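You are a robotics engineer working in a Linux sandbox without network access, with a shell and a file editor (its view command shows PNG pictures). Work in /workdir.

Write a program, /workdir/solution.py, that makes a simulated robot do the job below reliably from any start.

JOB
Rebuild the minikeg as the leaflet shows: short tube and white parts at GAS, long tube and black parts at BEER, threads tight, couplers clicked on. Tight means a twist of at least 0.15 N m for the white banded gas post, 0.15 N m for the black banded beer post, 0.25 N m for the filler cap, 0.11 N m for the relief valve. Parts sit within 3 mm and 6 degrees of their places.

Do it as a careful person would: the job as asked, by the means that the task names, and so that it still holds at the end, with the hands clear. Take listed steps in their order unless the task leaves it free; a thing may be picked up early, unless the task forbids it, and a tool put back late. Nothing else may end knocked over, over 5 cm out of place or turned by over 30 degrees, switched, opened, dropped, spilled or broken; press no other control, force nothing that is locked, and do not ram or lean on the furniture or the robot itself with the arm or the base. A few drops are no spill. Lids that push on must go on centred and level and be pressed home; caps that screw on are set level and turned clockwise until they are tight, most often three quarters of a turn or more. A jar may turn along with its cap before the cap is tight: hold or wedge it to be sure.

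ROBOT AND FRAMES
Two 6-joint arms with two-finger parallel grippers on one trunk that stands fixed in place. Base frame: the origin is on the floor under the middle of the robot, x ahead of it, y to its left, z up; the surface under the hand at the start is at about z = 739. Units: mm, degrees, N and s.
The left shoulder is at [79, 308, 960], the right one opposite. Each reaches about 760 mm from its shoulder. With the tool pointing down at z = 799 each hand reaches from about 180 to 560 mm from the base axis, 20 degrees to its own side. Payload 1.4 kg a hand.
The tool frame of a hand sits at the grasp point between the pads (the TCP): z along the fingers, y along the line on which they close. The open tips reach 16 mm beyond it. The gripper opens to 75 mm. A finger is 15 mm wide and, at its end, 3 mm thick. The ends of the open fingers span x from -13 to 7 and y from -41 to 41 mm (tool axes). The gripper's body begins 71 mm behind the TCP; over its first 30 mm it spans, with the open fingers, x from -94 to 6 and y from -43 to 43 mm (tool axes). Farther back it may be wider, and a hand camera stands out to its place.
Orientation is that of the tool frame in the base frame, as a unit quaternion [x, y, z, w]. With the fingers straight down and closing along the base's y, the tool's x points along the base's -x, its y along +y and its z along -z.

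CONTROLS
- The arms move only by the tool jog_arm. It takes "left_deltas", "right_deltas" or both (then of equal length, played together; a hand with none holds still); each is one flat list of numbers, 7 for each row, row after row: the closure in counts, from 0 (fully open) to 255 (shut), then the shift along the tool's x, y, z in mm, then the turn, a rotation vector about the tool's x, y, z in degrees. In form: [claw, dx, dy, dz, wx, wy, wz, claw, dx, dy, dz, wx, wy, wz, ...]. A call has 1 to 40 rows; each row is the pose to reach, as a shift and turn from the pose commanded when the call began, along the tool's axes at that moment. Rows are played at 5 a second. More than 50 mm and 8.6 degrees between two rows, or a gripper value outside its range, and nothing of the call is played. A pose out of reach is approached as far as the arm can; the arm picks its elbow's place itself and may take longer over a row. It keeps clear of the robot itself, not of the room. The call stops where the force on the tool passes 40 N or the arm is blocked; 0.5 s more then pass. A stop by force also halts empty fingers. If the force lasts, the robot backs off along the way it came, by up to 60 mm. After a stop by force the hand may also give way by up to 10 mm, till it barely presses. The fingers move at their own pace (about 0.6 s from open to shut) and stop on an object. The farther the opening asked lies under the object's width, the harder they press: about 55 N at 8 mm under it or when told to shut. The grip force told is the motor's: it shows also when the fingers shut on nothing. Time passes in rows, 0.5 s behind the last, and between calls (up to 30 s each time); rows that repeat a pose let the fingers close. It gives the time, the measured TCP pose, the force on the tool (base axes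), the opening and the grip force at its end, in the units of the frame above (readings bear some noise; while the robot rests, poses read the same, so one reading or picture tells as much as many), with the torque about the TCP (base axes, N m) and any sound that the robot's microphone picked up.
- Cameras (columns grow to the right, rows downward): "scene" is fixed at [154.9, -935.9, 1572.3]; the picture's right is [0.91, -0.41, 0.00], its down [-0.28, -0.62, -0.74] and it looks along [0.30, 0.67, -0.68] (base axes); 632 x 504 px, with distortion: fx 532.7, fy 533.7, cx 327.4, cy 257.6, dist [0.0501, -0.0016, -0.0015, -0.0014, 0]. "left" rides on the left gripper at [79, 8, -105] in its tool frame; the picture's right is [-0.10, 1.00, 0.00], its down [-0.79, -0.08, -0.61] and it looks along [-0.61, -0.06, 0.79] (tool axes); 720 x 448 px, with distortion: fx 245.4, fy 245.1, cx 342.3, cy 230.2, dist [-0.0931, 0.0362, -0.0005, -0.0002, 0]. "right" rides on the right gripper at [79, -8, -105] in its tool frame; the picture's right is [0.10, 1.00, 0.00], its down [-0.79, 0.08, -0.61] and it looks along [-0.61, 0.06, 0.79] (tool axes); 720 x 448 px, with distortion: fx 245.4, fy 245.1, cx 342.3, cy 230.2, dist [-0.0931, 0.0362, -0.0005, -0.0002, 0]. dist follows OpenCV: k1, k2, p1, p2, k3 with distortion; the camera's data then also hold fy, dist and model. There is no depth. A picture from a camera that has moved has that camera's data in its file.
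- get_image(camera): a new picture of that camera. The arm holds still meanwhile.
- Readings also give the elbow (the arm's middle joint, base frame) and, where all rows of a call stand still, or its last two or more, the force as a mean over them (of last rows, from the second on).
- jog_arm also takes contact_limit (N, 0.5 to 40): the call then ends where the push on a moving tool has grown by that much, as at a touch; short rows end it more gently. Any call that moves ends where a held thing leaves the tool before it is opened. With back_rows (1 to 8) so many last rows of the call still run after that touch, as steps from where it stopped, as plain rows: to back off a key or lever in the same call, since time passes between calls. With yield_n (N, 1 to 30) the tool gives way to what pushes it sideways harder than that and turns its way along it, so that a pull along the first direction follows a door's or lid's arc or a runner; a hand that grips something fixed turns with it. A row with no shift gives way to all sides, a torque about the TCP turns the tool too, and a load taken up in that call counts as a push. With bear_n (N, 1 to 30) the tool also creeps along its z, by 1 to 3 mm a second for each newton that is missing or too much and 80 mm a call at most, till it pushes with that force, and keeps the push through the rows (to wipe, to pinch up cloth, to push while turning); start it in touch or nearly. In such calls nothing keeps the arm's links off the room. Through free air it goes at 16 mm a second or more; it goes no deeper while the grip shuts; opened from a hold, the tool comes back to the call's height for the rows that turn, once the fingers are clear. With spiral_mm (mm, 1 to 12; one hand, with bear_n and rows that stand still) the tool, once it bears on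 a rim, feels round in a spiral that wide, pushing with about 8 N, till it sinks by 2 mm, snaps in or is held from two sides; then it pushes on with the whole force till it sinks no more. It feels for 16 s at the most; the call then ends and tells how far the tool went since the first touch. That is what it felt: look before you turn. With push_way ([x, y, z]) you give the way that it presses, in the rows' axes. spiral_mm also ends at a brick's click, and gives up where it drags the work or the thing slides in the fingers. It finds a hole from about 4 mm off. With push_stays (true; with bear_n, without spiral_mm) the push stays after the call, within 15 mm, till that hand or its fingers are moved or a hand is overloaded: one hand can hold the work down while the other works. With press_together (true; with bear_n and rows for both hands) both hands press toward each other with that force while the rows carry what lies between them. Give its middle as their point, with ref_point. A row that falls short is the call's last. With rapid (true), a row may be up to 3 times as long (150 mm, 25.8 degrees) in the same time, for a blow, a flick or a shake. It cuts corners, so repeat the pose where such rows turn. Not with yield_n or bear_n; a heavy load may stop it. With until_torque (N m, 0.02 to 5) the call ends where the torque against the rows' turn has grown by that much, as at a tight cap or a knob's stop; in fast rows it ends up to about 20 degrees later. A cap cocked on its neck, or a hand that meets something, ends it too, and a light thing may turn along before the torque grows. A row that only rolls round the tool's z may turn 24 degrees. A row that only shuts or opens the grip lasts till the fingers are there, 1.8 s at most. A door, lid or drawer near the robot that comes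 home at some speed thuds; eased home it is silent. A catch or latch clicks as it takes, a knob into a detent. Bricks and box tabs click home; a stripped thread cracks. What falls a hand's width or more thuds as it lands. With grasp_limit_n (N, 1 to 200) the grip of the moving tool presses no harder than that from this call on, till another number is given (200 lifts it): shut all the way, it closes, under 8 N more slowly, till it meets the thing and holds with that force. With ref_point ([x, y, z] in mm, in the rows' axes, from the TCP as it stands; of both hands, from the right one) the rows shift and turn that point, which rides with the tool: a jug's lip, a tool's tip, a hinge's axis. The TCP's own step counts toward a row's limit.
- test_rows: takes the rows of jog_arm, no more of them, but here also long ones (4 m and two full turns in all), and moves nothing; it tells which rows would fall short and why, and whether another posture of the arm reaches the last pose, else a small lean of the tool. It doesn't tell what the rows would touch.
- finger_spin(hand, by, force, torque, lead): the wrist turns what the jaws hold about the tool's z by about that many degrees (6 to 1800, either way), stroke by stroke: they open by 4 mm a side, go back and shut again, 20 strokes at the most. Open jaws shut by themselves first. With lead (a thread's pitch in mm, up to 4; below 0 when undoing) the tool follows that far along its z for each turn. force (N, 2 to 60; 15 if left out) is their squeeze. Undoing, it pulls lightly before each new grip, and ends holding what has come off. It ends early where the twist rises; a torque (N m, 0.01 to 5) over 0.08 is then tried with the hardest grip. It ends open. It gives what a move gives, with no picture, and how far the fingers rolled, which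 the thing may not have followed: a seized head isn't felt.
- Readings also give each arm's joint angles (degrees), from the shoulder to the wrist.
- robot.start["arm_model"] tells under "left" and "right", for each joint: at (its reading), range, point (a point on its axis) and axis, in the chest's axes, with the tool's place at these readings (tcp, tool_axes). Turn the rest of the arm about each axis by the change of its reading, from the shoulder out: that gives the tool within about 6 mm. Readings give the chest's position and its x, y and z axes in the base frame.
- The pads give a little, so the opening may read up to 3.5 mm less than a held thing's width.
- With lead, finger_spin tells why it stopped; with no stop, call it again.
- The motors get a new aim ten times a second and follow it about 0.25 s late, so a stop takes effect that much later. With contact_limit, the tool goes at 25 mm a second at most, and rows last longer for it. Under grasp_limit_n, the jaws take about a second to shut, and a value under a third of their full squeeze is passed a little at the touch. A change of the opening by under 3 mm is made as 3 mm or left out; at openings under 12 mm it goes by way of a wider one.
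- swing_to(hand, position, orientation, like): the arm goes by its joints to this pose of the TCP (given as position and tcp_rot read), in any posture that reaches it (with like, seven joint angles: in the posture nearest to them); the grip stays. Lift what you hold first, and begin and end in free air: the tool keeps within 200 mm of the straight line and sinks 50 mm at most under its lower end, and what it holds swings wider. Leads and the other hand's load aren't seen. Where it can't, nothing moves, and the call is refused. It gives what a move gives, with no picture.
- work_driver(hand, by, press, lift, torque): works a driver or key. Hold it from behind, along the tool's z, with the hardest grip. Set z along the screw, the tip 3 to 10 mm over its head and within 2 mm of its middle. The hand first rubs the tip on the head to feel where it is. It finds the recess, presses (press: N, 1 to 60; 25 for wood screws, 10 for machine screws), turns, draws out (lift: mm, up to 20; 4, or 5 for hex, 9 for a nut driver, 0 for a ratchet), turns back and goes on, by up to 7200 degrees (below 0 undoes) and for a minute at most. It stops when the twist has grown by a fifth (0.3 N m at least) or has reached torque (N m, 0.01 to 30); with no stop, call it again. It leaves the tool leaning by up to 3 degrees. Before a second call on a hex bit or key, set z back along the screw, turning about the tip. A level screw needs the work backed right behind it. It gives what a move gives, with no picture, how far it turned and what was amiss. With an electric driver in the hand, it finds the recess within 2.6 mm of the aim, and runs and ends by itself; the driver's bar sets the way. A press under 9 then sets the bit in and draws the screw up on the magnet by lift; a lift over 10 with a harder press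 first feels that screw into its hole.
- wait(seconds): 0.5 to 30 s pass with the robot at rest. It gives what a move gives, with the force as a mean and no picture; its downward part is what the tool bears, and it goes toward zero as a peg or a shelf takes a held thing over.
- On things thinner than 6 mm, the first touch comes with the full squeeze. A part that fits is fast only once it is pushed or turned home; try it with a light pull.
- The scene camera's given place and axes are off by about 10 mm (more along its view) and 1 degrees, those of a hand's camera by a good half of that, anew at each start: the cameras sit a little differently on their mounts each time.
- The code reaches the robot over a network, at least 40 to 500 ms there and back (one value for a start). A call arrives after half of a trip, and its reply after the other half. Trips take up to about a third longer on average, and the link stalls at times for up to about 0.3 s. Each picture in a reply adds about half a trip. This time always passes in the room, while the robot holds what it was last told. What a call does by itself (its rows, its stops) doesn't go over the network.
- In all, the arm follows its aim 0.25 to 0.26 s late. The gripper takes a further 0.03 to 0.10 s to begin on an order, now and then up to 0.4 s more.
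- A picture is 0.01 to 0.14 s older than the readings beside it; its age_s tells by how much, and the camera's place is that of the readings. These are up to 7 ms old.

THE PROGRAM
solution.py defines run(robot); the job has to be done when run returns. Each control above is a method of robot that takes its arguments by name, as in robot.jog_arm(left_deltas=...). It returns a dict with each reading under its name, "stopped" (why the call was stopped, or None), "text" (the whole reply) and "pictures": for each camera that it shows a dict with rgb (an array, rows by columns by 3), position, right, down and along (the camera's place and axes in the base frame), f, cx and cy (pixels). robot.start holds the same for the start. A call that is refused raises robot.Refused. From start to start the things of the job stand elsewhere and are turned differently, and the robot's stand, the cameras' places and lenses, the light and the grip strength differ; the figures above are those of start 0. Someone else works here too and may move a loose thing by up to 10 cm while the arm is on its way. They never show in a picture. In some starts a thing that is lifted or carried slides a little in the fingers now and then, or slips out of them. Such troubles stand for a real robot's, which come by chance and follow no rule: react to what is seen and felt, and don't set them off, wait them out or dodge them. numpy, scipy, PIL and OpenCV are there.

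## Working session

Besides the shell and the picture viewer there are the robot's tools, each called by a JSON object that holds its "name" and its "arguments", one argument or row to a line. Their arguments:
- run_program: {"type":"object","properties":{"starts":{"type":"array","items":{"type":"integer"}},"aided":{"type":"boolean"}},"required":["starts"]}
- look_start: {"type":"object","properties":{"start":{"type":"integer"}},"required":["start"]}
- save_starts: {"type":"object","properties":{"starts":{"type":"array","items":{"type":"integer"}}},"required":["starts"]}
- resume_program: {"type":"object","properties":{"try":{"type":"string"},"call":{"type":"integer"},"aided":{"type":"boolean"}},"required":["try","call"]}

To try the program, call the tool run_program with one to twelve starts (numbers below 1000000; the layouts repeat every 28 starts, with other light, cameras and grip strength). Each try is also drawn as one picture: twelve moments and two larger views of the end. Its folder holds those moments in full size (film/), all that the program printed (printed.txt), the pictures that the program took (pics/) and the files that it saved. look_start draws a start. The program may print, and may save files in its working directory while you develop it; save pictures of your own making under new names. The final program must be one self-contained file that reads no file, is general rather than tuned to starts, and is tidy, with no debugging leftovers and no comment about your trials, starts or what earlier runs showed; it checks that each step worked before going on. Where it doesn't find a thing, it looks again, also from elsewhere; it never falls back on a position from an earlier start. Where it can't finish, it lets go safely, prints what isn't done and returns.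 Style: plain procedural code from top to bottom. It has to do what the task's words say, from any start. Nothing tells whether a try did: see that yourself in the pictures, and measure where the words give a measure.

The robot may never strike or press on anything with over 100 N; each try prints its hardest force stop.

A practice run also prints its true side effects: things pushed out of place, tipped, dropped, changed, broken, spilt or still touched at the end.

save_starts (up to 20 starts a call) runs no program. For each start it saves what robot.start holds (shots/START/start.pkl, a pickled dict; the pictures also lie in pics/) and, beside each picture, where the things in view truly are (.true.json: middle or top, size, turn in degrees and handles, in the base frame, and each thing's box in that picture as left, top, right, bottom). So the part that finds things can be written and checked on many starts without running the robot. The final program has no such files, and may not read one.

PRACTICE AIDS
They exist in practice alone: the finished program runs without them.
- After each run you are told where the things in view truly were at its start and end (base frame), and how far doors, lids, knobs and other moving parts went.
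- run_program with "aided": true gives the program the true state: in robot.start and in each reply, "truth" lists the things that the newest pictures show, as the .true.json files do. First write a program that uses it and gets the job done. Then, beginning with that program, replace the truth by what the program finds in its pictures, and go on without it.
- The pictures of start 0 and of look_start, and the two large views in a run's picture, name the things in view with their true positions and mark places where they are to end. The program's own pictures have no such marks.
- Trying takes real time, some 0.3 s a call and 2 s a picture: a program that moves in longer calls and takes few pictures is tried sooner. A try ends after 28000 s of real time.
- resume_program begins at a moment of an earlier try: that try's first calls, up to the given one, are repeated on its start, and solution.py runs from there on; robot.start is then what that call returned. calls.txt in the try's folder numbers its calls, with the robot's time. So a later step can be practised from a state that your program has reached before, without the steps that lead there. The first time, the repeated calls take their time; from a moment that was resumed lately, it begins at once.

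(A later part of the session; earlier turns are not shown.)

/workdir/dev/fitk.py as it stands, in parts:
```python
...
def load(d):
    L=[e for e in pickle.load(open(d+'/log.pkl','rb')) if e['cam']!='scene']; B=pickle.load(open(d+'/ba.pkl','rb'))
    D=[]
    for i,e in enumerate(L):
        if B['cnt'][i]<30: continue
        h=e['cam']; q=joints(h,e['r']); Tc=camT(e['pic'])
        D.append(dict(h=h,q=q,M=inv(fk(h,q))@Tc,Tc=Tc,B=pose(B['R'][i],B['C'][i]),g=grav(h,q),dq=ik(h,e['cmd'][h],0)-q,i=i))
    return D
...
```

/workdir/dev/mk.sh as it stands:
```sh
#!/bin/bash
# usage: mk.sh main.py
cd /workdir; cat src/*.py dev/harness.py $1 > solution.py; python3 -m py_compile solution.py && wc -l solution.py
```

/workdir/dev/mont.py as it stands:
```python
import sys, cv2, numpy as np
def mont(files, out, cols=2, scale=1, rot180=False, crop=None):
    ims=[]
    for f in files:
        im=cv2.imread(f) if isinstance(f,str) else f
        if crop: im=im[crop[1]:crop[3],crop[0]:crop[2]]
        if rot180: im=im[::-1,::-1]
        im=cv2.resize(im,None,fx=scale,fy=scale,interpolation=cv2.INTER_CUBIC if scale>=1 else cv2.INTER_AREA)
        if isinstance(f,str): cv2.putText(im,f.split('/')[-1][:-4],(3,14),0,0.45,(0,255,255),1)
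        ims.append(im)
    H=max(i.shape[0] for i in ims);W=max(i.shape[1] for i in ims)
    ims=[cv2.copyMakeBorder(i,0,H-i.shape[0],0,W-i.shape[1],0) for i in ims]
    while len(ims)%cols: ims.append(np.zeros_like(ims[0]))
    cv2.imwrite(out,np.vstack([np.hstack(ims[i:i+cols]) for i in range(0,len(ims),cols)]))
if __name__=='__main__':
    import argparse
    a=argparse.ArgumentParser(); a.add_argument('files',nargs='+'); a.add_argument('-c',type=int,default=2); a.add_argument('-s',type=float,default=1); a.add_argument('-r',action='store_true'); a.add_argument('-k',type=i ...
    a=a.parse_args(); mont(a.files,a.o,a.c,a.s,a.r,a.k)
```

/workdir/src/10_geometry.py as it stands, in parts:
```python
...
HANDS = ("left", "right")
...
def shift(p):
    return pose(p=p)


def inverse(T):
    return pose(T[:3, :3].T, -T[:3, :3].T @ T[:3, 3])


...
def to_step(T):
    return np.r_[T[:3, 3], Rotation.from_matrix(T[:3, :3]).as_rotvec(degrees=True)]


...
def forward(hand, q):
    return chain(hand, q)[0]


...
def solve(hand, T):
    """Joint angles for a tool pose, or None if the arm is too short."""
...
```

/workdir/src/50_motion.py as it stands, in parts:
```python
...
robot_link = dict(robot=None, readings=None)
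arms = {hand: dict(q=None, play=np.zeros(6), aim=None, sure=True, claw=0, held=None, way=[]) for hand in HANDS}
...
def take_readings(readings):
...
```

View /workdir/runs/038_start19/film.png

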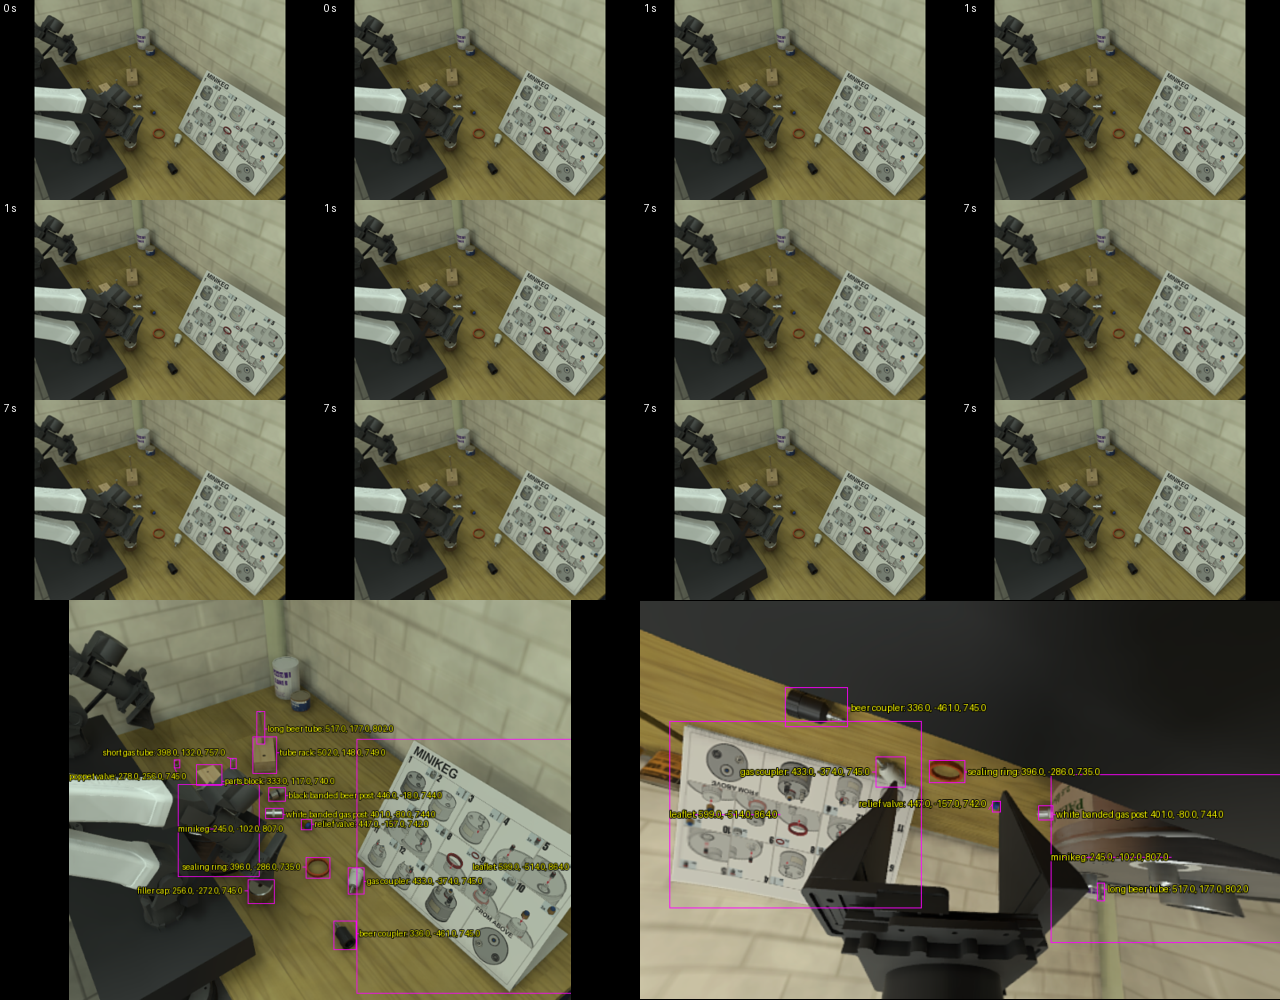

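```bash
cd /workdir && python3 - <<'E'
import pickle,glob,numpy as np
L=pickle.load(open('/workdir/runs/038_start19/log.pkl','rb'))
for c in L['calls'][3:5]:
    print(c['n'],c['name'],c['kw'],c['aim']); print(c['r']['text'])
for s in range(28):
    try:
        d=pickle.load(open(f'/workdir/shots/{s}/start.pkl','rb'))
        print(s,d['left_position'],d['left_joint angles'],d['right_position'],d['right_joint angles'])
    except Exception as e: print(s,e)
E
ls shots; sed -n 60,155p src/10_geometry.py
```

```text
4 jog_arm {'right_deltas': 8, 'rapid': True} {'left': array([ -0.50365405, -51.21074987, 163.39373437,  27.26658645,
        -1.17089922,  15.92643706]), 'right': array([  0.5976341 , -51.9380567 , 163.87293477,  28.53846014,
         1.05361896, -16.27910098])}
clock: 3.4
left_position: [247.7, 313.7, 878.3]
left_tcp_rot: [0.131, 0.929, 0.056, 0.342]
left_force: [0.6, -0.1, -1.6]
left_torque: [-0.01, 0.0, 0.01]
left_gripper_width: 75.0
left_grip_force: 0.0
left_joint angles: [0.5, -51.1, 0.0, 163.4, 27.2, 91.2, -16.0]
left_elbow: [-126.0, 301.9, 1126.1]
right_position: [242.2, -313.3, 874.9]
right_tcp_rot: [-0.135, 0.931, -0.056, 0.333]
right_force: [-0.7, -0.4, -0.6]
right_torque: [0.0, 0.36, 0.01]
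right_gripper_width: 75.0
right_grip_force: 0.1
right_joint angles: [0.7, -51.9, 0.0, 163.9, 28.5, 91.2, -16.3]
right_elbow: [-128.0, -302.0, 1123.0]
right hand out of reach, approached as far as the arm can: row 1 (row 1: the arm would meet the robot's body; short by 25.0 mm and 5.0 degrees)
right joints allow a turn about the tool's z of: [0.0, -70.0]
chest position: [-0.2, 0.0, 960.0]
chest axes: [[1.0, 0.0, 0.0], [0.0, 1.0, 0.0], [0.0, 0.0, 1.0]]
5 jog_arm {'left_deltas': 7, 'rapid': True} {'left': array([ -0.50365405, -51.21074987, 163.39373437,  27.26658645,
        -1.17089922,  15.92643706]), 'right': array([  0.75456198, -51.9172187 , 163.84457782,  28.56656443,
         1.18633328, -16.23974116])}
clock: 4.8
left_position: [247.7, 313.7, 878.3]
left_tcp_rot: [0.131, 0.929, 0.056, 0.342]
left_force: [0.5, -1.1, 0.5]
left_torque: [0.0, 0.01, 0.0]
left_gripper_width: 75.0
left_grip_force: 0.1
left_joint angles: [0.5, -51.1, 0.0, 163.4, 27.2, 91.2, -16.0]
left_elbow: [-126.0, 301.9, 1126.1]
left hand out of reach, approached as far as the arm can: row 1 (row 1: the arm would meet the robot's body; short by 27.0 mm and 4.0 degrees)
right_position: [242.2, -313.3, 874.9]
right_tcp_rot: [-0.135, 0.931, -0.056, 0.333]
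right_force: [0.2, 0.8, 0.5]
right_torque: [0.0, 0.3, 0.01]
right_gripper_width: 75.0
right_grip_force: 0.1
right_joint angles: [0.7, -51.9, 0.0, 163.9, 28.5, 91.2, -16.3]
right_elbow: [-128.0, -302.0, 1123.0]
left joints allow a turn about the tool's z of: [70.0, 0.0]
chest position: [-0.2, 0.0, 960.0]
chest axes: [[1.0, 0.0, 0.0], [0.0, 1.0, 0.0], [0.0, 0.0, 1.0]]
0 [292.0, 415.7, 991.8] [-22.3, 6.0, 0.0, 95.6, 78.4, 90.8, -22.1] [318.7, -230.7, 994.8] [12.6, 8.3, 0.0, 92.4, 79.2, 89.5, 12.6]
1 [331.5, 212.8, 995.3] [15.2, 11.8, 0.0, 88.0, 79.8, 89.4, 15.1] [310.0, -122.1, 995.2] [31.0, 15.6, 0.0, 83.4, 80.7, 89.5, 30.8]
2 [267.8, 60.0, 999.3] [43.8, 16.6, 0.0, 81.0, 82.0, 90.4, 43.7] [317.9, -232.3, 998.9] [12.4, 8.1, 0.0, 91.6, 80.1, 89.6, 12.4]
3 [278.4, 183.1, 1027.7] [23.8, 4.0, 0.0, 89.5, 86.3, 89.6, 23.7] [289.4, -421.9, 986.8] [-23.7, 5.7, 0.0, 97.1, 77.0, 90.7, -23.4]
4 [287.5, 171.0, 997.5] [25.5, 6.1, 0.0, 94.2, 79.5, 90.3, 25.4] [268.0, -42.6, 999.0] [45.4, 19.8, 0.0, 76.9, 83.1, 89.6, 45.1]
5 [246.7, 478.1, 1020.8] [-37.3, 4.3, 0.0, 90.8, 84.3, 90.7, -37.1] [265.0, -60.2, 1003.6] [43.7, 16.3, 0.0, 80.5, 82.9, 89.4, 43.4]
6 [308.5, 124.7, 992.5] [30.7, 14.9, 0.0, 84.8, 79.9, 89.5, 30.5] [286.4, -171.3, 991.8] [25.2, 5.5, 0.0, 96.1, 77.9, 89.5, 25.2]
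7 [266.3, 56.2, 992.7] [44.5, 18.0, 0.0, 80.8, 82.0, 90.5, 44.3] [329.9, -214.7, 993.1] [15.1, 11.6, 0.0, 88.7, 79.5, 89.6, 14.9]
8 [281.4, 433.5, 989.8] [-26.4, 5.5, 0.0, 96.7, 78.0, 90.6, -26.2] [299.5, -144.4, 993.3] [28.7, 11.3, 0.0, 89.1, 79.6, 89.7, 28.5]
9 [270.4, 450.1, 988.7] [-30.2, 4.7, 0.0, 97.7, 77.2, 90.6, -30.1] [311.1, -120.0, 991.5] [31.2, 15.8, 0.0, 84.0, 79.7, 89.6, 31.1]
10 [269.9, 48.7, 997.9] [44.9, 18.8, 0.0, 78.4, 82.4, 90.4, 44.7] [345.3, -252.3, 996.9] [8.1, 13.2, 0.0, 85.9, 80.6, 89.5, 8.0]
11 [299.8, 394.4, 995.3] [-18.0, 6.5, 0.0, 94.4, 79.8, 90.8, -17.9] [341.6, -247.9, 999.9] [8.8, 12.6, 0.0, 86.0, 81.2, 89.5, 8.7]
12 [262.5, 80.9, 1013.2] [41.9, 13.0, 0.0, 82.5, 84.3, 90.5, 41.6] [286.5, -171.1, 990.8] [25.2, 5.6, 0.0, 96.2, 77.8, 89.5, 25.3]
13 [288.1, 424.9, 999.5] [-24.3, 6.0, 0.0, 93.9, 80.0, 90.7, -24.2] [315.6, -235.1, 1003.0] [12.0, 7.5, 0.0, 91.3, 80.9, 89.5, 11.8]
14 [303.1, 137.2, 992.5] [29.4, 12.4, 0.0, 87.9, 79.3, 89.6, 29.2] [269.5, -453.0, 1029.1] [-30.8, 5.8, 0.0, 87.3, 86.4, 90.6, -30.6]
15 [265.3, 456.5, 997.2] [-31.7, 4.6, 0.0, 95.9, 79.2, 90.8, -31.6] [294.9, -154.2, 1000.2] [27.3, 9.3, 0.0, 89.9, 80.6, 89.5, 27.2]
16 [287.4, 422.2, 1013.6] [-24.0, 6.0, 0.0, 90.7, 83.4, 90.3, -23.9] [290.6, -158.8, 991.5] [27.1, 8.8, 0.0, 92.6, 79.5, 89.8, 27.0]
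17 [291.0, 161.6, 992.6] [27.0, 8.6, 0.0, 92.6, 79.6, 90.4, 26.7] [284.1, -438.0, 991.5] [-27.1, 6.2, 0.0, 95.4, 78.2, 90.2, -26.9]
18 [271.6, 5.0, 1001.4] [48.9, 27.5, 0.0, 65.4, 86.9, 89.5, 48.6] [288.0, -268.9, 999.7] [6.3, 0.2, 0.0, 99.9, 79.7, 89.6, 6.2]
19 [247.8, 313.8, 878.5] [0.5, -51.2, 0.0, 163.4, 27.2, 91.2, -16.0] [242.2, -313.5, 874.8] [0.6, -51.9, 0.0, 163.9, 28.5, 91.1, -16.3]
20 [260.4, 80.0, 1003.5] [41.7, 12.4, 0.0, 85.5, 81.8, 89.4, 41.6] [326.7, -219.6, 1002.9] [14.3, 10.8, 0.0, 87.6, 81.5, 89.5, 14.2]
21 [301.3, 140.0, 1002.8] [29.0, 12.2, 0.0, 85.8, 81.9, 89.5, 28.9] [256.8, -95.1, 1002.4] [40.6, 9.7, 0.0, 88.8, 81.3, 90.3, 40.4]
22 [285.2, 172.5, 1013.9] [25.1, 5.8, 0.0, 90.9, 83.1, 89.6, 25.0] [249.1, -108.8, 1023.8] [39.2, 7.0, 0.0, 87.2, 85.7, 89.6, 39.0]
23 [266.0, 52.7, 997.3] [44.9, 18.7, 0.0, 78.9, 83.3, 90.5, 44.6] [301.1, -253.6, 995.9] [9.0, 3.5, 0.0, 97.4, 78.9, 89.6, 9.0]
24 [279.4, 179.9, 1030.2] [24.2, 4.7, 0.0, 88.3, 87.0, 89.4, 23.9] [267.6, -54.4, 996.8] [44.3, 17.4, 0.0, 80.5, 81.6, 90.0, 44.2]
25 [273.3, 27.0, 993.5] [46.9, 22.8, 0.0, 74.0, 82.6, 90.4, 46.7] [333.2, -308.7, 992.0] [-1.7, 9.5, 0.0, 91.5, 78.5, 89.5, -2.4]
26 [280.7, 432.8, 992.8] [-26.3, 5.4, 0.0, 96.1, 78.6, 90.7, -26.1] [282.8, -178.2, 995.7] [24.4, 4.1, 0.0, 96.8, 78.6, 89.6, 24.3]
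27 [260.8, 462.3, 988.4] [-33.2, 4.3, 0.0, 98.2, 77.1, 90.7, -33.0] [291.9, -159.2, 990.7] [26.9, 8.0, 0.0, 93.6, 78.2, 89.6, 26.7]
0
1
10
11
12
13
14
15
16
17
18
19
2
20
21
22
23
24
25
26
27
28
29
3
4
5
6
7
8
9
    return np.asarray(points, float) @ T[:3, :3].T + T[:3, 3]


def from_step(step):
    """The pose for a shift in mm and a rotation vector in degrees."""
    return pose(cv2.Rodrigues(np.radians(np.asarray(step[3:], float)))[0], step[:3])


def to_step(T):
    return np.r_[T[:3, 3], Rotation.from_matrix(T[:3, :3]).as_rotvec(degrees=True)]


def heading(v):
    return np.degrees(np.arctan2(v[1], v[0]))


def angle(a, b):
    return np.degrees(np.arccos(np.clip(unit(a) @ unit(b), -1, 1)))


def wrap(degrees):
    return (degrees + 180) % 360 - 180


def turn_onto(a, b):
    """The least rotation that takes direction a to direction b."""
    return from_step(np.r_[0, 0, 0, unit(np.cross(a, b)) * angle(a, b)])[:3, :3]


def turned_about(spot, degrees, T):
    return shift(spot) @ pose(rz(degrees)) @ shift(-spot) @ T


def corners(xs, ys, zs):
    return np.array(list(itertools.product(xs, ys, zs)), float)


# ---------------------------------------------------------------- kinematics

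# Joint angles are counted as on the right arm; the left arm is its mirror image.
ARM_BASE = {"left": np.array([60, 300, 960.0]), "right": np.array([60, -300, 960.0])}
SHOULDER, UPPER_ARM, FOREARM, FOREARM_BEND, WRIST = 20.0, 264.0, 252.24, 13.76, 74.0
WRIST_TO_TCP = np.array([44.0, 0.0, 166.4])
JOINT_MIN = np.array([-120, -45, 26, -88, -80, -118.0])
JOINT_MAX = np.array([120, 118, 172, 88, 80, 118.0])
LINK_WEIGHTS = np.array([14.4, 9.6, 4.6, 3.9, 6.9])


def chain(hand, q):
    """The tool's pose, and a point and the axis of each joint."""
    base = rz(q[0])
    shoulder = ARM_BASE[hand] + base[:, 0] * SHOULDER
    elbow = shoulder + base @ ry(q[1])[:, 2] * UPPER_ARM
    wrist = elbow + base @ ry(q[1] + q[2] - FOREARM_BEND)[:, 2] * FOREARM
    link = base @ ry(q[1] + q[2] + q[3])
    cuff = wrist + link[:, 2] * WRIST
    R = link @ rx(q[4]) @ rz(q[5])
    points = np.array([ARM_BASE[hand], shoulder, elbow, wrist, cuff, cuff])
    axes = np.array([Z, base[:, 1], base[:, 1], base[:, 1], link[:, 0], R[:, 2]])
    return pose(R, cuff + R @ WRIST_TO_TCP), points, axes


def forward(hand, q):
    return chain(hand, q)[0]


def within_limits(q, margin):
    return np.all(q > JOINT_MIN + margin) and np.all(q < JOINT_MAX - margin)


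def solve(hand, T):
    """Joint angles for a tool pose, or None if the arm is too short."""
    cuff = T[:3, 3] - T[:3, :3] @ WRIST_TO_TCP - ARM_BASE[hand]
    q1 = heading(cuff)
    R = rz(-q1) @ T[:3, :3]
    pitch = np.degrees(np.arctan2(R[0, 2], R[2, 2])) % 360
    q5 = np.degrees(np.arcsin(np.clip(-R[1, 2], -1, 1)))
    q6 = heading((ry(pitch) @ rx(q5)).T @ R[:, 0])
    c, s = cos_sin(pitch)
    out, up = np.hypot(*cuff[:2]) - SHOULDER - WRIST * s, cuff[2] - WRIST * c
    cosine = (out ** 2 + up ** 2 - UPPER_ARM ** 2 - FOREARM ** 2) / (2 * UPPER_ARM * FOREARM)
    if abs(cosine) >= 1:
        return None
    bend = np.arccos(cosine)
    q2 = np.degrees(np.arctan2(out, up) - np.arctan2(FOREARM * np.sin(bend), UPPER_ARM + FOREARM * cosine))
    q3 = np.degrees(bend) + FOREARM_BEND
    return np.array([q1, q2, q3, pitch - q2 - q3, q5, q6])


def gravity_torque(hand, q):
    T, points, axes = chain(hand, q)
    middles = np.vstack([(points[1:4] + points[2:5]) / 2, points[4] + np.outer([30, 80], T[:3, 2])])
    arms = middles[None] - points[:, None]
    lever = arms[..., 0] * axes[:, 1:2] - arms[..., 1] * axes[:, 0:1]
    return np.triu(lever, -1) @ LINK_WEIGHTS / 1000
```

```bash
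cd /workdir && cat > dev/m20.py <<'E'
def main(robot):
    robot_link['robot']=robot; take_readings(robot.start)
    for hand in HANDS:
        print(hand,[ (j.get('range')) for j in robot.start['arm_model'][hand]['joints']] if 'joints' in robot.start['arm_model'][hand] else robot.start['arm_model'][hand].keys())
        q=arms[hand]['q']; T=forward(hand,q)
        for name,G in [('up20',shift(Z*20)@T),('up45',shift(Z*45)@T),('fw10',shift(X*10)@T),('fw20',shift(X*20)@T),('fw45',shift(X*45)@T),('fwup',shift((30,0,30))@T),('fwup2',shift((70,0,70))@T),
              ('q3',forward(hand,q+[0,0,-8,0,0,0])),('q4',forward(hand,q+[0,0,0,-8,0,0])),('q23',forward(hand,q+[0,8,-12,0,0,0]))]:
            r=robot.test_rows(**{hand+'_deltas':[0]+list(map(float,to_step(inverse(T)@G)))})
            print(hand,name,solve(hand,G).round(0),r['text'][:260].replace('\n',' | '))
E
dev/mk.sh dev/m20.py
```

```text
2374 solution.py
```

{"name": "run_program", "arguments": {
  "starts": [19],
  "aided": true
}}

```text
start 19: the program ran to its end; ended at 9 s after 20 calls; force stops 0; side effects: none; picture: runs/039_start19/film.png
truly, at the start (base frame, mm): minikeg middle [245.0, -102.0, 807.0], turned 20.0 degrees; short gas tube middle [398.0, 132.0, 757.0], turned 129.0 degrees; long beer tube middle [517.0, 177.0, 802.0], turned -117.0 degrees; poppet valve middle [278.0, 256.0, 745.0], turned 174.0 degrees; sealing ring middle [396.0, -286.0, 735.0], turned 32.0 degrees; white banded gas post middle [401.0, -80.0, 744.0], turned 146.0 degrees; gas coupler middle [433.0, -374.0, 745.0], turned -142.0 degrees; black banded beer post middle [446.0, -18.0, 744.0], turned 0.0 degrees; beer coupler middle [336.0, -461.0, 745.0], turned 83.0 degrees; filler cap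 middle [256.0, -272.0, 745.0], turned 6.0 degrees; relief valve middle [447.0, -157.0, 742.0], turned 10.0 degrees; parts block middle [333.0, 117.0, 740.0], turned -90.0 degrees; tube rack middle [502.0, 148.0, 749.0], turned -117.0 degrees; leaflet middle [599.0, -514.0, 864.0], turned -86.0 degrees
truly, at the end (base frame, mm): minikeg middle [245.0, -102.0, 807.0], turned 20.0 degrees; short gas tube middle [398.0, 132.0, 757.0], turned 129.0 degrees; long beer tube middle [517.0, 177.0, 802.0], turned -117.0 degrees; poppet valve middle [278.0, 256.0, 745.0], turned 174.0 degrees; sealing ring middle [396.0, -286.0, 735.0], turned 32.0 degrees; white banded gas post middle [401.0, -80.0, 744.0], turned 146.0 degrees; gas coupler middle [433.0, -374.0, 745.0], turned -142.0 degrees; black banded beer post middle [446.0, -18.0, 744.0], turned 0.0 degrees; beer coupler middle [336.0, -461.0, 745.0], turned 83.0 degrees; filler cap middle [256.0, -272.0, 745.0], turned 6.0 degrees; relief valve middle [447.0, -157.0, 742.0], turned 10.0 degrees; parts block middle [333.0, 117.0, 740.0], turned -90.0 degrees; tube rack middle [502.0, 148.0, 749.0], turned -117.0 degrees; leaflet middle [599.0, -514.0, 864.0], turned -86.0 degrees
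0 degrees; another posture of the arm reaches the last pose)
left fwup2 [ -0. -31. 141.  29.  -1.  16.] left hand would fall short: row 1 (row 1: the arm would meet the robot's body; short by 98.0 mm and 0.0 degrees; another posture of the arm reaches the last pose)
left q3 [ -1. -51. 155.  27.  -1.  16.] left hand would fall short: row 1 (row 1: the arm would meet the robot's body; short by 61.0 mm and 8.0 degrees; another posture of the arm reaches the last pose)
left q4 [ -1. -51. 163.  19.  -1.  16.] every row is in reach
left q23 [ -1. -43. 151.  27.  -1.  16.] left hand would fall short: row 1 (row 1: the arm would meet the robot's body; short by 67.0 mm and 4.0 degrees; another posture of the arm reaches the last pose)
right dict_keys(['at', 'range', 'point', 'axis', 'slides', 'tcp', 'tool_axes'])
right up20 [  1. -53. 159.  34.   1. -16.] right hand would fall short: row 1 (row 1: the arm would meet the robot's body; short by 19.0 mm and 0.0 degrees; no clear posture reaches the last pose from here; it does with the tool turned by [6.0, 13.0, 4.0] degrees about the base axes)
right up45 [  1. -53. 154.  39.   1. -16.] right hand would fall short: row 1 (row 1: the arm would meet the robot's body; short by 46.0 mm and 0.0 degrees; no clear posture reaches the last pose from here; it does with the tool turned by [-3.0, 14.0, -3.0] degrees about the base axes)
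right fw10 [  1. -48. 163.  25.   1. -16.] every row is in reach
right fw20 [  1. -44. 162.  22.   1. -16.] every row is in reach
right fw45 [  0. -34. 159.  15.   1. -16.] every row is in reach
right fwup [  0. -42. 155.  28.   1. -16.] right hand would fall short: row 1 (row 1: the arm would meet the robot's body; short by 41.0 mm and 0.0 degrees; another posture of the arm reaches the last pose)
right fwup2 [  0. -32. 142.  30.   1. -16.] right hand would fall short: row 1 (row 1: the arm would meet the robot's body; short by 98.0 mm and 0.0 degrees; another posture of the arm reaches the last pose)
right q3 [  1. -52. 156.  29.   1. -16.] right hand would fall short: row 1 (row 1: the arm would meet the robot's body; short by 60.0 mm and 8.0 degrees; another posture of the arm reaches the last pose)
right q4 [  1. -52. 164.  21.   1. -16.] every row is in reach
right q23 [  1. -44. 152.  29.   1. -16.] right hand would fall short: row 1 (row 1: the arm would meet the robot's body; short by 67.0 mm and 4.0 degrees; another posture of the arm reaches the last pose)
cpu 0 real 6 calls 20 MB 91
```

```bash
cd /workdir && cat dev/n.sh; for s in 15 20 22; do echo "== $s"; grep -n -B9 -A2 TROUBLE runs/038_start$s/notes.txt | grep -v anchor | cut -c1-200; done; grep -c RELOCATE runs/038_*/notes.txt
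```

```text
#!/bin/bash
# n.sh run from to [exclude-regex]
awk -v a=$2 -v b=$3 '$1>=a && $1<=b' /workdir/runs/$1/notes.txt | grep -Ev "${4:-ZZZZ}" | sed -E 's/\["(left|right) joints allow[^]]*\]"\]?//; s/ +/ /g; s/\[ /[/g; s/ None//; s/ \[\]//; s/array//g; s/np.float64//g; s/^ ?([0-9]+) [0-9.]+/\1/' | cut -c1-${W:-130}
== 15
215- 432  922.9 inspect beer post 57/-0.4 57/-0.3
216- 432  922.9   versus beer post end [ 48.72 -27.52  -0.36] tilt 2/0 err [ 0.56  0.02 -0.88]
217- 432  922.9 CHECKPOINT beer post
218- 432  922.9 PLAN ring ('right', array([15,  0]), np.float64(9.4)) ('right', array([15,  0]), np.float64(9.4))
219- 435  928.8 pick fit ring 235.20 [0.76 0.4  0.71 0.61 1.23 0.  ]
220- 438  933.0 pick fit ring 231.50 [ 0.86 -0.29 -0.35 -0.08 -0.13  0.  ]
221- 441  938.9 pick miss 1.01
222- 442  941.2 at grasp [ 0.11 -0.65 -0.13 -0.31 -0.18  0.21] width 5.20
223: 443  943.6 TROUBLE the ring can't be brought to its place in this grip
224- 451  959.5 PLAN ring ('right', array([15,  0]), np.float64(9.4)) ('right', array([15,  0]), np.float64(9.4))
225- 454  964.7 pick fit ring 226.95 [-0.39 -3.35  0.19  0.42 -0.45 -0.  ]
226- 457  971.7 pick fit ring 214.42 [ 0.7   0.52  0.23  0.11  0.22 -0.  ]
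227- 460  977.6 pick miss 1.19
228- 461  979.6 at grasp [-0.03 -0.78  1.19 -0.07 -0.07 -0.07] width 3.60
229: 462  981.9 TROUBLE the ring can't be brought to its place in this grip
230- 470  997.4 PLAN ring ('right', array([30,  0]), np.float64(9.4)) ('right', array([30,  0]), np.float64(9.4))
231- 473 1002.0 pick fit ring 222.03 [-2.6   2.89  0.09 -0.08 -0.42 -0.  ]
== 20
298- 520 1283.6 turned 1093.14 52.20 [3.0, -0.3, 2.2] [-0.04, 0.04, 0.76] True []
299- 522 1285.0 TRUTH filler cap [ 0.11 36.06  8.  ] tilt 0 yaw 98.00
302- 525 1288.1 inspect cap 68/8.4 67/8.4
303- 525 1288.1   versus cap end [ 0.07 36.04  8.41] tilt 0/0 err [0.   0.05 0.41]
304- 525 1288.1 CHECKPOINT cap
305- 525 1288.1 PLAN valve ('right', array([-48,   0]), np.float64(8.5)) ('right', array([-48,   0]), np.float64(8.5))
306- 528 1294.6 pick fit valve -16.79 [ 0.87 -3.25 -0.05  0.    0.12  0.91]
307: 528 1294.6 TROUBLE the valve isn't where it was
--
399- 718 1752.0 inspect gas coupler 56/26.6 57/26.9
400- 718 1752.0   versus gas coupler end [-47.7  -28.65  26.95] tilt 1/0 err [ 0.68 -0.79  1.45]
401- 718 1752.0 CHECKPOINT gas coupler
402- 718 1752.0 PLAN beer coupler (None, np.int64(0), inf) ('right', array([-99.,   3.,  -2.,   0.,   0.,   0.]), np.float64(5.9))
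403- 721 1761.2 pick fit beer coupler 52.82 [ 0.55 -1.64  0.53  0.    2.84 -0.94]
404- 724 1765.6 pick fit beer coupler 53.84 [-0.05  0.46  0.37  0.    0.28  0.22]
405- 727 1772.1 pick miss 0.80
406- 728 1773.5 at grasp [-0.69 -0.22  0.11  0.21  0.1  -0.06] width 25.80
407: 729 1775.9 TROUBLE the beer coupler can't be brought to its place in this grip
408- 737 1791.9 PLAN beer coupler ('right', array([-62,   0]), np.float64(7.2)) ('right', array([-62,   0]), np.float64(7.2))
409- 740 1796.7 pick fit beer coupler 64.80 [ 0.07 -7.98  0.53  0.    0.4   1.88]
== 22
314- 602 1129.7 turned 1079.57 19.20 [4.8, 2.6, 2.4] [0.04, 0.07, 0.26] True []
315- 604 1130.7 TRUTH relief valve [ 0.01 35.11 27.  ] tilt 0 yaw -14.00
318- 607 1132.9 inspect valve 187/26.9 187/27.0
319- 607 1132.9   versus valve end [-0.07 35.39 26.89] tilt 1/0 err [ 0.05  0.52 -0.12]
320- 607 1132.9 CHECKPOINT valve
321- 607 1132.9 PLAN gas coupler ('right', array([-48,   0]), np.float64(6.2)) ('right', array([-48,   0]), np.float64(6.2))
322- 610 1137.8 pick fit gas coupler -33.13 [ 7.3   0.05 -0.33  0.   -0.28  0.83]
323: 610 1137.8 TROUBLE the gas coupler isn't where it was
runs/038_start15/notes.txt:0
runs/038_start16/notes.txt:1
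runs/038_start17/notes.txt:0
runs/038_start18/notes.txt:0
runs/038_start19/notes.txt:0
runs/038_start20/notes.txt:0
runs/038_start21/notes.txt:0
runs/038_start22/notes.txt:2
```

```bash
cd /workdir && dev/n.sh 038_start20 525 600 anchor | head -30; echo; dev/n.sh 038_start22 607 680 anchor | head -30; cat dev/vf.py; cat dev/off.py
```

```text
525 inspect cap 68/8.4 67/8.4
525 versus cap end [0.07 36.04 8.41] tilt 0/0 err [0. 0.05 0.41]
525 CHECKPOINT cap
525 PLAN valve ('right', ([-48, 0]), (8.5)) ('right', ([-48, 0]), (8.5))
528 pick fit valve -16.79 [0.87 -3.25 -0.05 0. 0.12 0.91]
528 TROUBLE the valve isn't where it was
547 LID valve 6 -44.69
581 box [150. 210. 1.] 0.75
581 box [25. 70. 9.] 0.50
581 box [30. 60. 18.] 0.53
581 survey 16 []
581 PLAN valve ('right', ([-62, 0]), (22.5)) ('left', ([105., 1., -0., -0., -0., -1.]), (7.5))
585 pick fit valve 177.25 [6.66 -0.89 -4.45 0. 0.19 -1. ]
588 pick fit valve 175.67 [2. -0.67 -1.4 0. 0.09 0.37]
590 pick miss 0.58
591 at grasp [-0.33 -0.46 -0.71 -0.09 -0.06 -0.01] width 19.50
597 PLAN valve ('left', ([-48, 0]), (7.5)) ('left', ([-48, 0]), (7.5))
600 pick fit valve 102.14 [-8.45 0.03 -0.33 0. -0.35 -0.92]

607 inspect valve 187/26.9 187/27.0
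607 versus valve end [-0.07 35.39 26.89] tilt 1/0 err [0.05 0.52 -0.12]
607 CHECKPOINT valve
607 PLAN gas coupler ('right', ([-48, 0]), (6.2)) ('right', ([-48, 0]), (6.2))
610 pick fit gas coupler -33.13 [7.3 0.05 -0.33 0. -0.28 0.83]
610 TROUBLE the gas coupler isn't where it was
628 LID gas coupler 6 -114.36
662 box [150. 210. 1.] 0.73
662 box [25. 70. 9.] 0.65
662 box [30. 60. 18.] 0.58
662 survey 16 []
662 PLAN gas coupler ('right', ([-48, 0]), (6.3)) ('right', ([-48, 0]), (6.3))
665 pick fit gas coupler 65.40 [-0.21 0.72 0.67 0. 0.22 -0.84]
668 pick fit gas coupler 54.14 [-0.15 0.32 1.09 0. 0.44 0.47]
672 pick miss 0.87
673 at grasp [-0.98 -0.24 -0.49 -0.06 -0.17 -0.19] width 26.00
680 held fit 30.85 [-0.97 -0.41 -0.85 0.5 0.38 0.55]
680 versus gas coupler end [-47.9 -28.35 52.95] tilt 1/0 err [-0.96 0.82 0.45]
# show logged fits: vf.py run mm n n n
exec(open('/workdir/dev/off.py').read())
L=load_run(sys.argv[1]); mm=float(sys.argv[2]); ims=[]
for n in map(int,sys.argv[3:]):
    fs=[f for f in L['fits'] if f['n']==n]; f=max(fs,key=lambda f:f['fit']['match']); k=f['kind']; T=f['fit']['pose']
    for m,cam in f['views']:
        v=dict(get_view(L,m,False),camera=cam)
        ims.append(zoom(v,middle_of(k,T),mm,400,[outline_pts(v,k,T)[::2]],gamma=.8))
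        print(m,[(t['centre'],t['yaw'],t['tilt']) for t in v['truth'] or [] if KIND.get(t['name'])==k],middle_of(k,T),f['fit']['match'])
mont(ims,'tmp/a.png',4)
import glob,pickle,sys,time,json,os
sys.path.insert(0,'/workdir/dev')
for _f in sorted(glob.glob('/workdir/src/*.py')): exec(compile(open(_f).read(),_f,'exec'))
from mont import mont
np.set_printoptions(precision=2,suppress=True,linewidth=170)
def overlay(view,sets,centre=None,half=60,scale=4,gamma=1):
    im=view['rgb'][...,::-1]
    im=(255*(np.clip(im,0,255)/255)**gamma).astype(np.uint8)
    if centre is None: u0=v0=0
    else:
        c=pixels(view,centre); u0,v0=int(np.clip(c[0],0,im.shape[1]))-half,int(np.clip(c[1],0,im.shape[0]))-half
        im=cv2.copyMakeBorder(im,half,half,half,half,0)[v0+half:v0+3*half,u0+half:u0+3*half]
    im=cv2.resize(im,None,fx=scale,fy=scale,interpolation=cv2.INTER_CUBIC)
    for P,col in zip(sets,[(0,255,0),(0,0,255),(255,255,0),(255,0,255)]*9):
        for u,v in np.clip((pixels(view,P)-[u0,v0]+.5)*scale-.5,-99,9999): cv2.circle(im,(int(round(u)),int(round(v))),0 if scale<2 else 1,col,-1)
    return im[::-1,::-1].copy() if view['name']!='scene' else im
def start_truth(s):
    th={}
    for c in ('scene','left','right'):
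        for t in json.load(open(f'/workdir/shots/{s}/pics/000_{c}.true.json'))['things']: th[t['name'],tuple(t['centre'])]=t
    return list(th.values())
def load_run(d, ck='end'):
    d=d if os.path.isdir(d) else '/workdir/runs/'+d
    L=pickle.load(open(d+'/log.pkl','rb'))
    n,st=pickle.load(open(d+'/ck_%s.pkl'%ck,'rb'))
    for k,v in st.items():
        if k in globals():
            g=globals()[k]; g.clear(); (g.update if isinstance(g,dict) else g.extend)(v)
    robot_link['readings']=[c['r'] for c in L['calls'] if c['n']<=n and 'clock' in c['r']][-1]
    L['dir']=d
    fs=sorted(glob.glob(d+'/pics/*.png'),key=lambda f:int(os.path.basename(f).split('_')[0]))
    for v,f in zip(L['views'][::-1],fs[::-1]): v['file']=f; assert v['name'] in f
    return L
def get_view(L,v,replace=True):
    if isinstance(v,int): v=[x for x in L['views'] if x['n']==v][0]
    f=v['file']
    v=dict(v,rgb=cv2.imread(f)[...,::-1].copy())
    v['brightness']=float(np.median(v['rgb'][::8,::8]))
    if not replace: errors.update(v['errors']); keg.update(v['keg'])
    place_view(v)
    if keg['pose'] is not None: v['cylinders']=keg_cylinders(keg['pose'])
    return v
def run_truth(L):
    th={}
    for c in L['calls']:
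        for t in c['r'].get('truth') or []: th[t['name'],tuple(t['centre'])]=t
    return list(th.values())
def truth_frame(th):
    k=[t for t in th if t['name']=='minikeg'][0]
    return keg['pose']@inverse(pose(rz(k['yaw']),np.array(k['centre'])+[0,0,LID_HEIGHT-75]))
KIND={'short gas tube':'short tube','long beer tube':'long tube','poppet valve':'poppet','white banded gas post':'gas post','black banded beer post':'beer post','sealing ring':'ring','filler cap':'cap','relief valve':'valve','gas coupler':'gas coupler','beer coupler':'beer coupler'}
def truth_pose(t,F,yaw=None):
    R=rz(t['yaw'] if yaw is None else yaw)@ry(t['tilt'])
    return F@pose(R,t['centre'])@shift(-Z*length_of(KIND[t['name']])/2)
def note(*a): pass
def outline_pts(v,kind,T):
    P=apply(T,part_outline(kind)(apply(inverse(T),v['camera'][:3,3]))[:,:3]); return P[visible(v,P)]
def zoom(v,c,mm=30,px=320,sets=(),up=Z,gamma=1):
    """virtual camera looking at c"""
    e=v['camera'][:3,3]; f=unit(c-e); r=unit(np.cross(f,up)); d=np.cross(f,r)
    g=np.linspace(-mm,mm,px); P=c+g[None,:,None]*r+g[:,None,None]*d
    im=sample(v['rgb'],pixels(v,P),cv2.INTER_CUBIC)[...,::-1]
    im=(255*(np.clip(im,0,255)/255)**gamma).astype(np.uint8).copy()
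    for Q,col in zip(sets,[(0,255,0),(0,0,255),(255,255,0),(255,0,255)]*9):
        w=np.asarray(Q).reshape(-1,3)-e; w=w*(norm(c-e)/(w@f))[:,None]
        for a,b in np.clip((np.c_[w@r,w@d]+mm)/(2*mm)*(px-1),-9,9999): cv2.circle(im,(int(round(a)),int(round(b))),1 if px/mm>7 else 0,col,-1)
    cv2.putText(im,str(v.get('n','')),(2,12),0,.45,(0,255,255),1)
    return im
```

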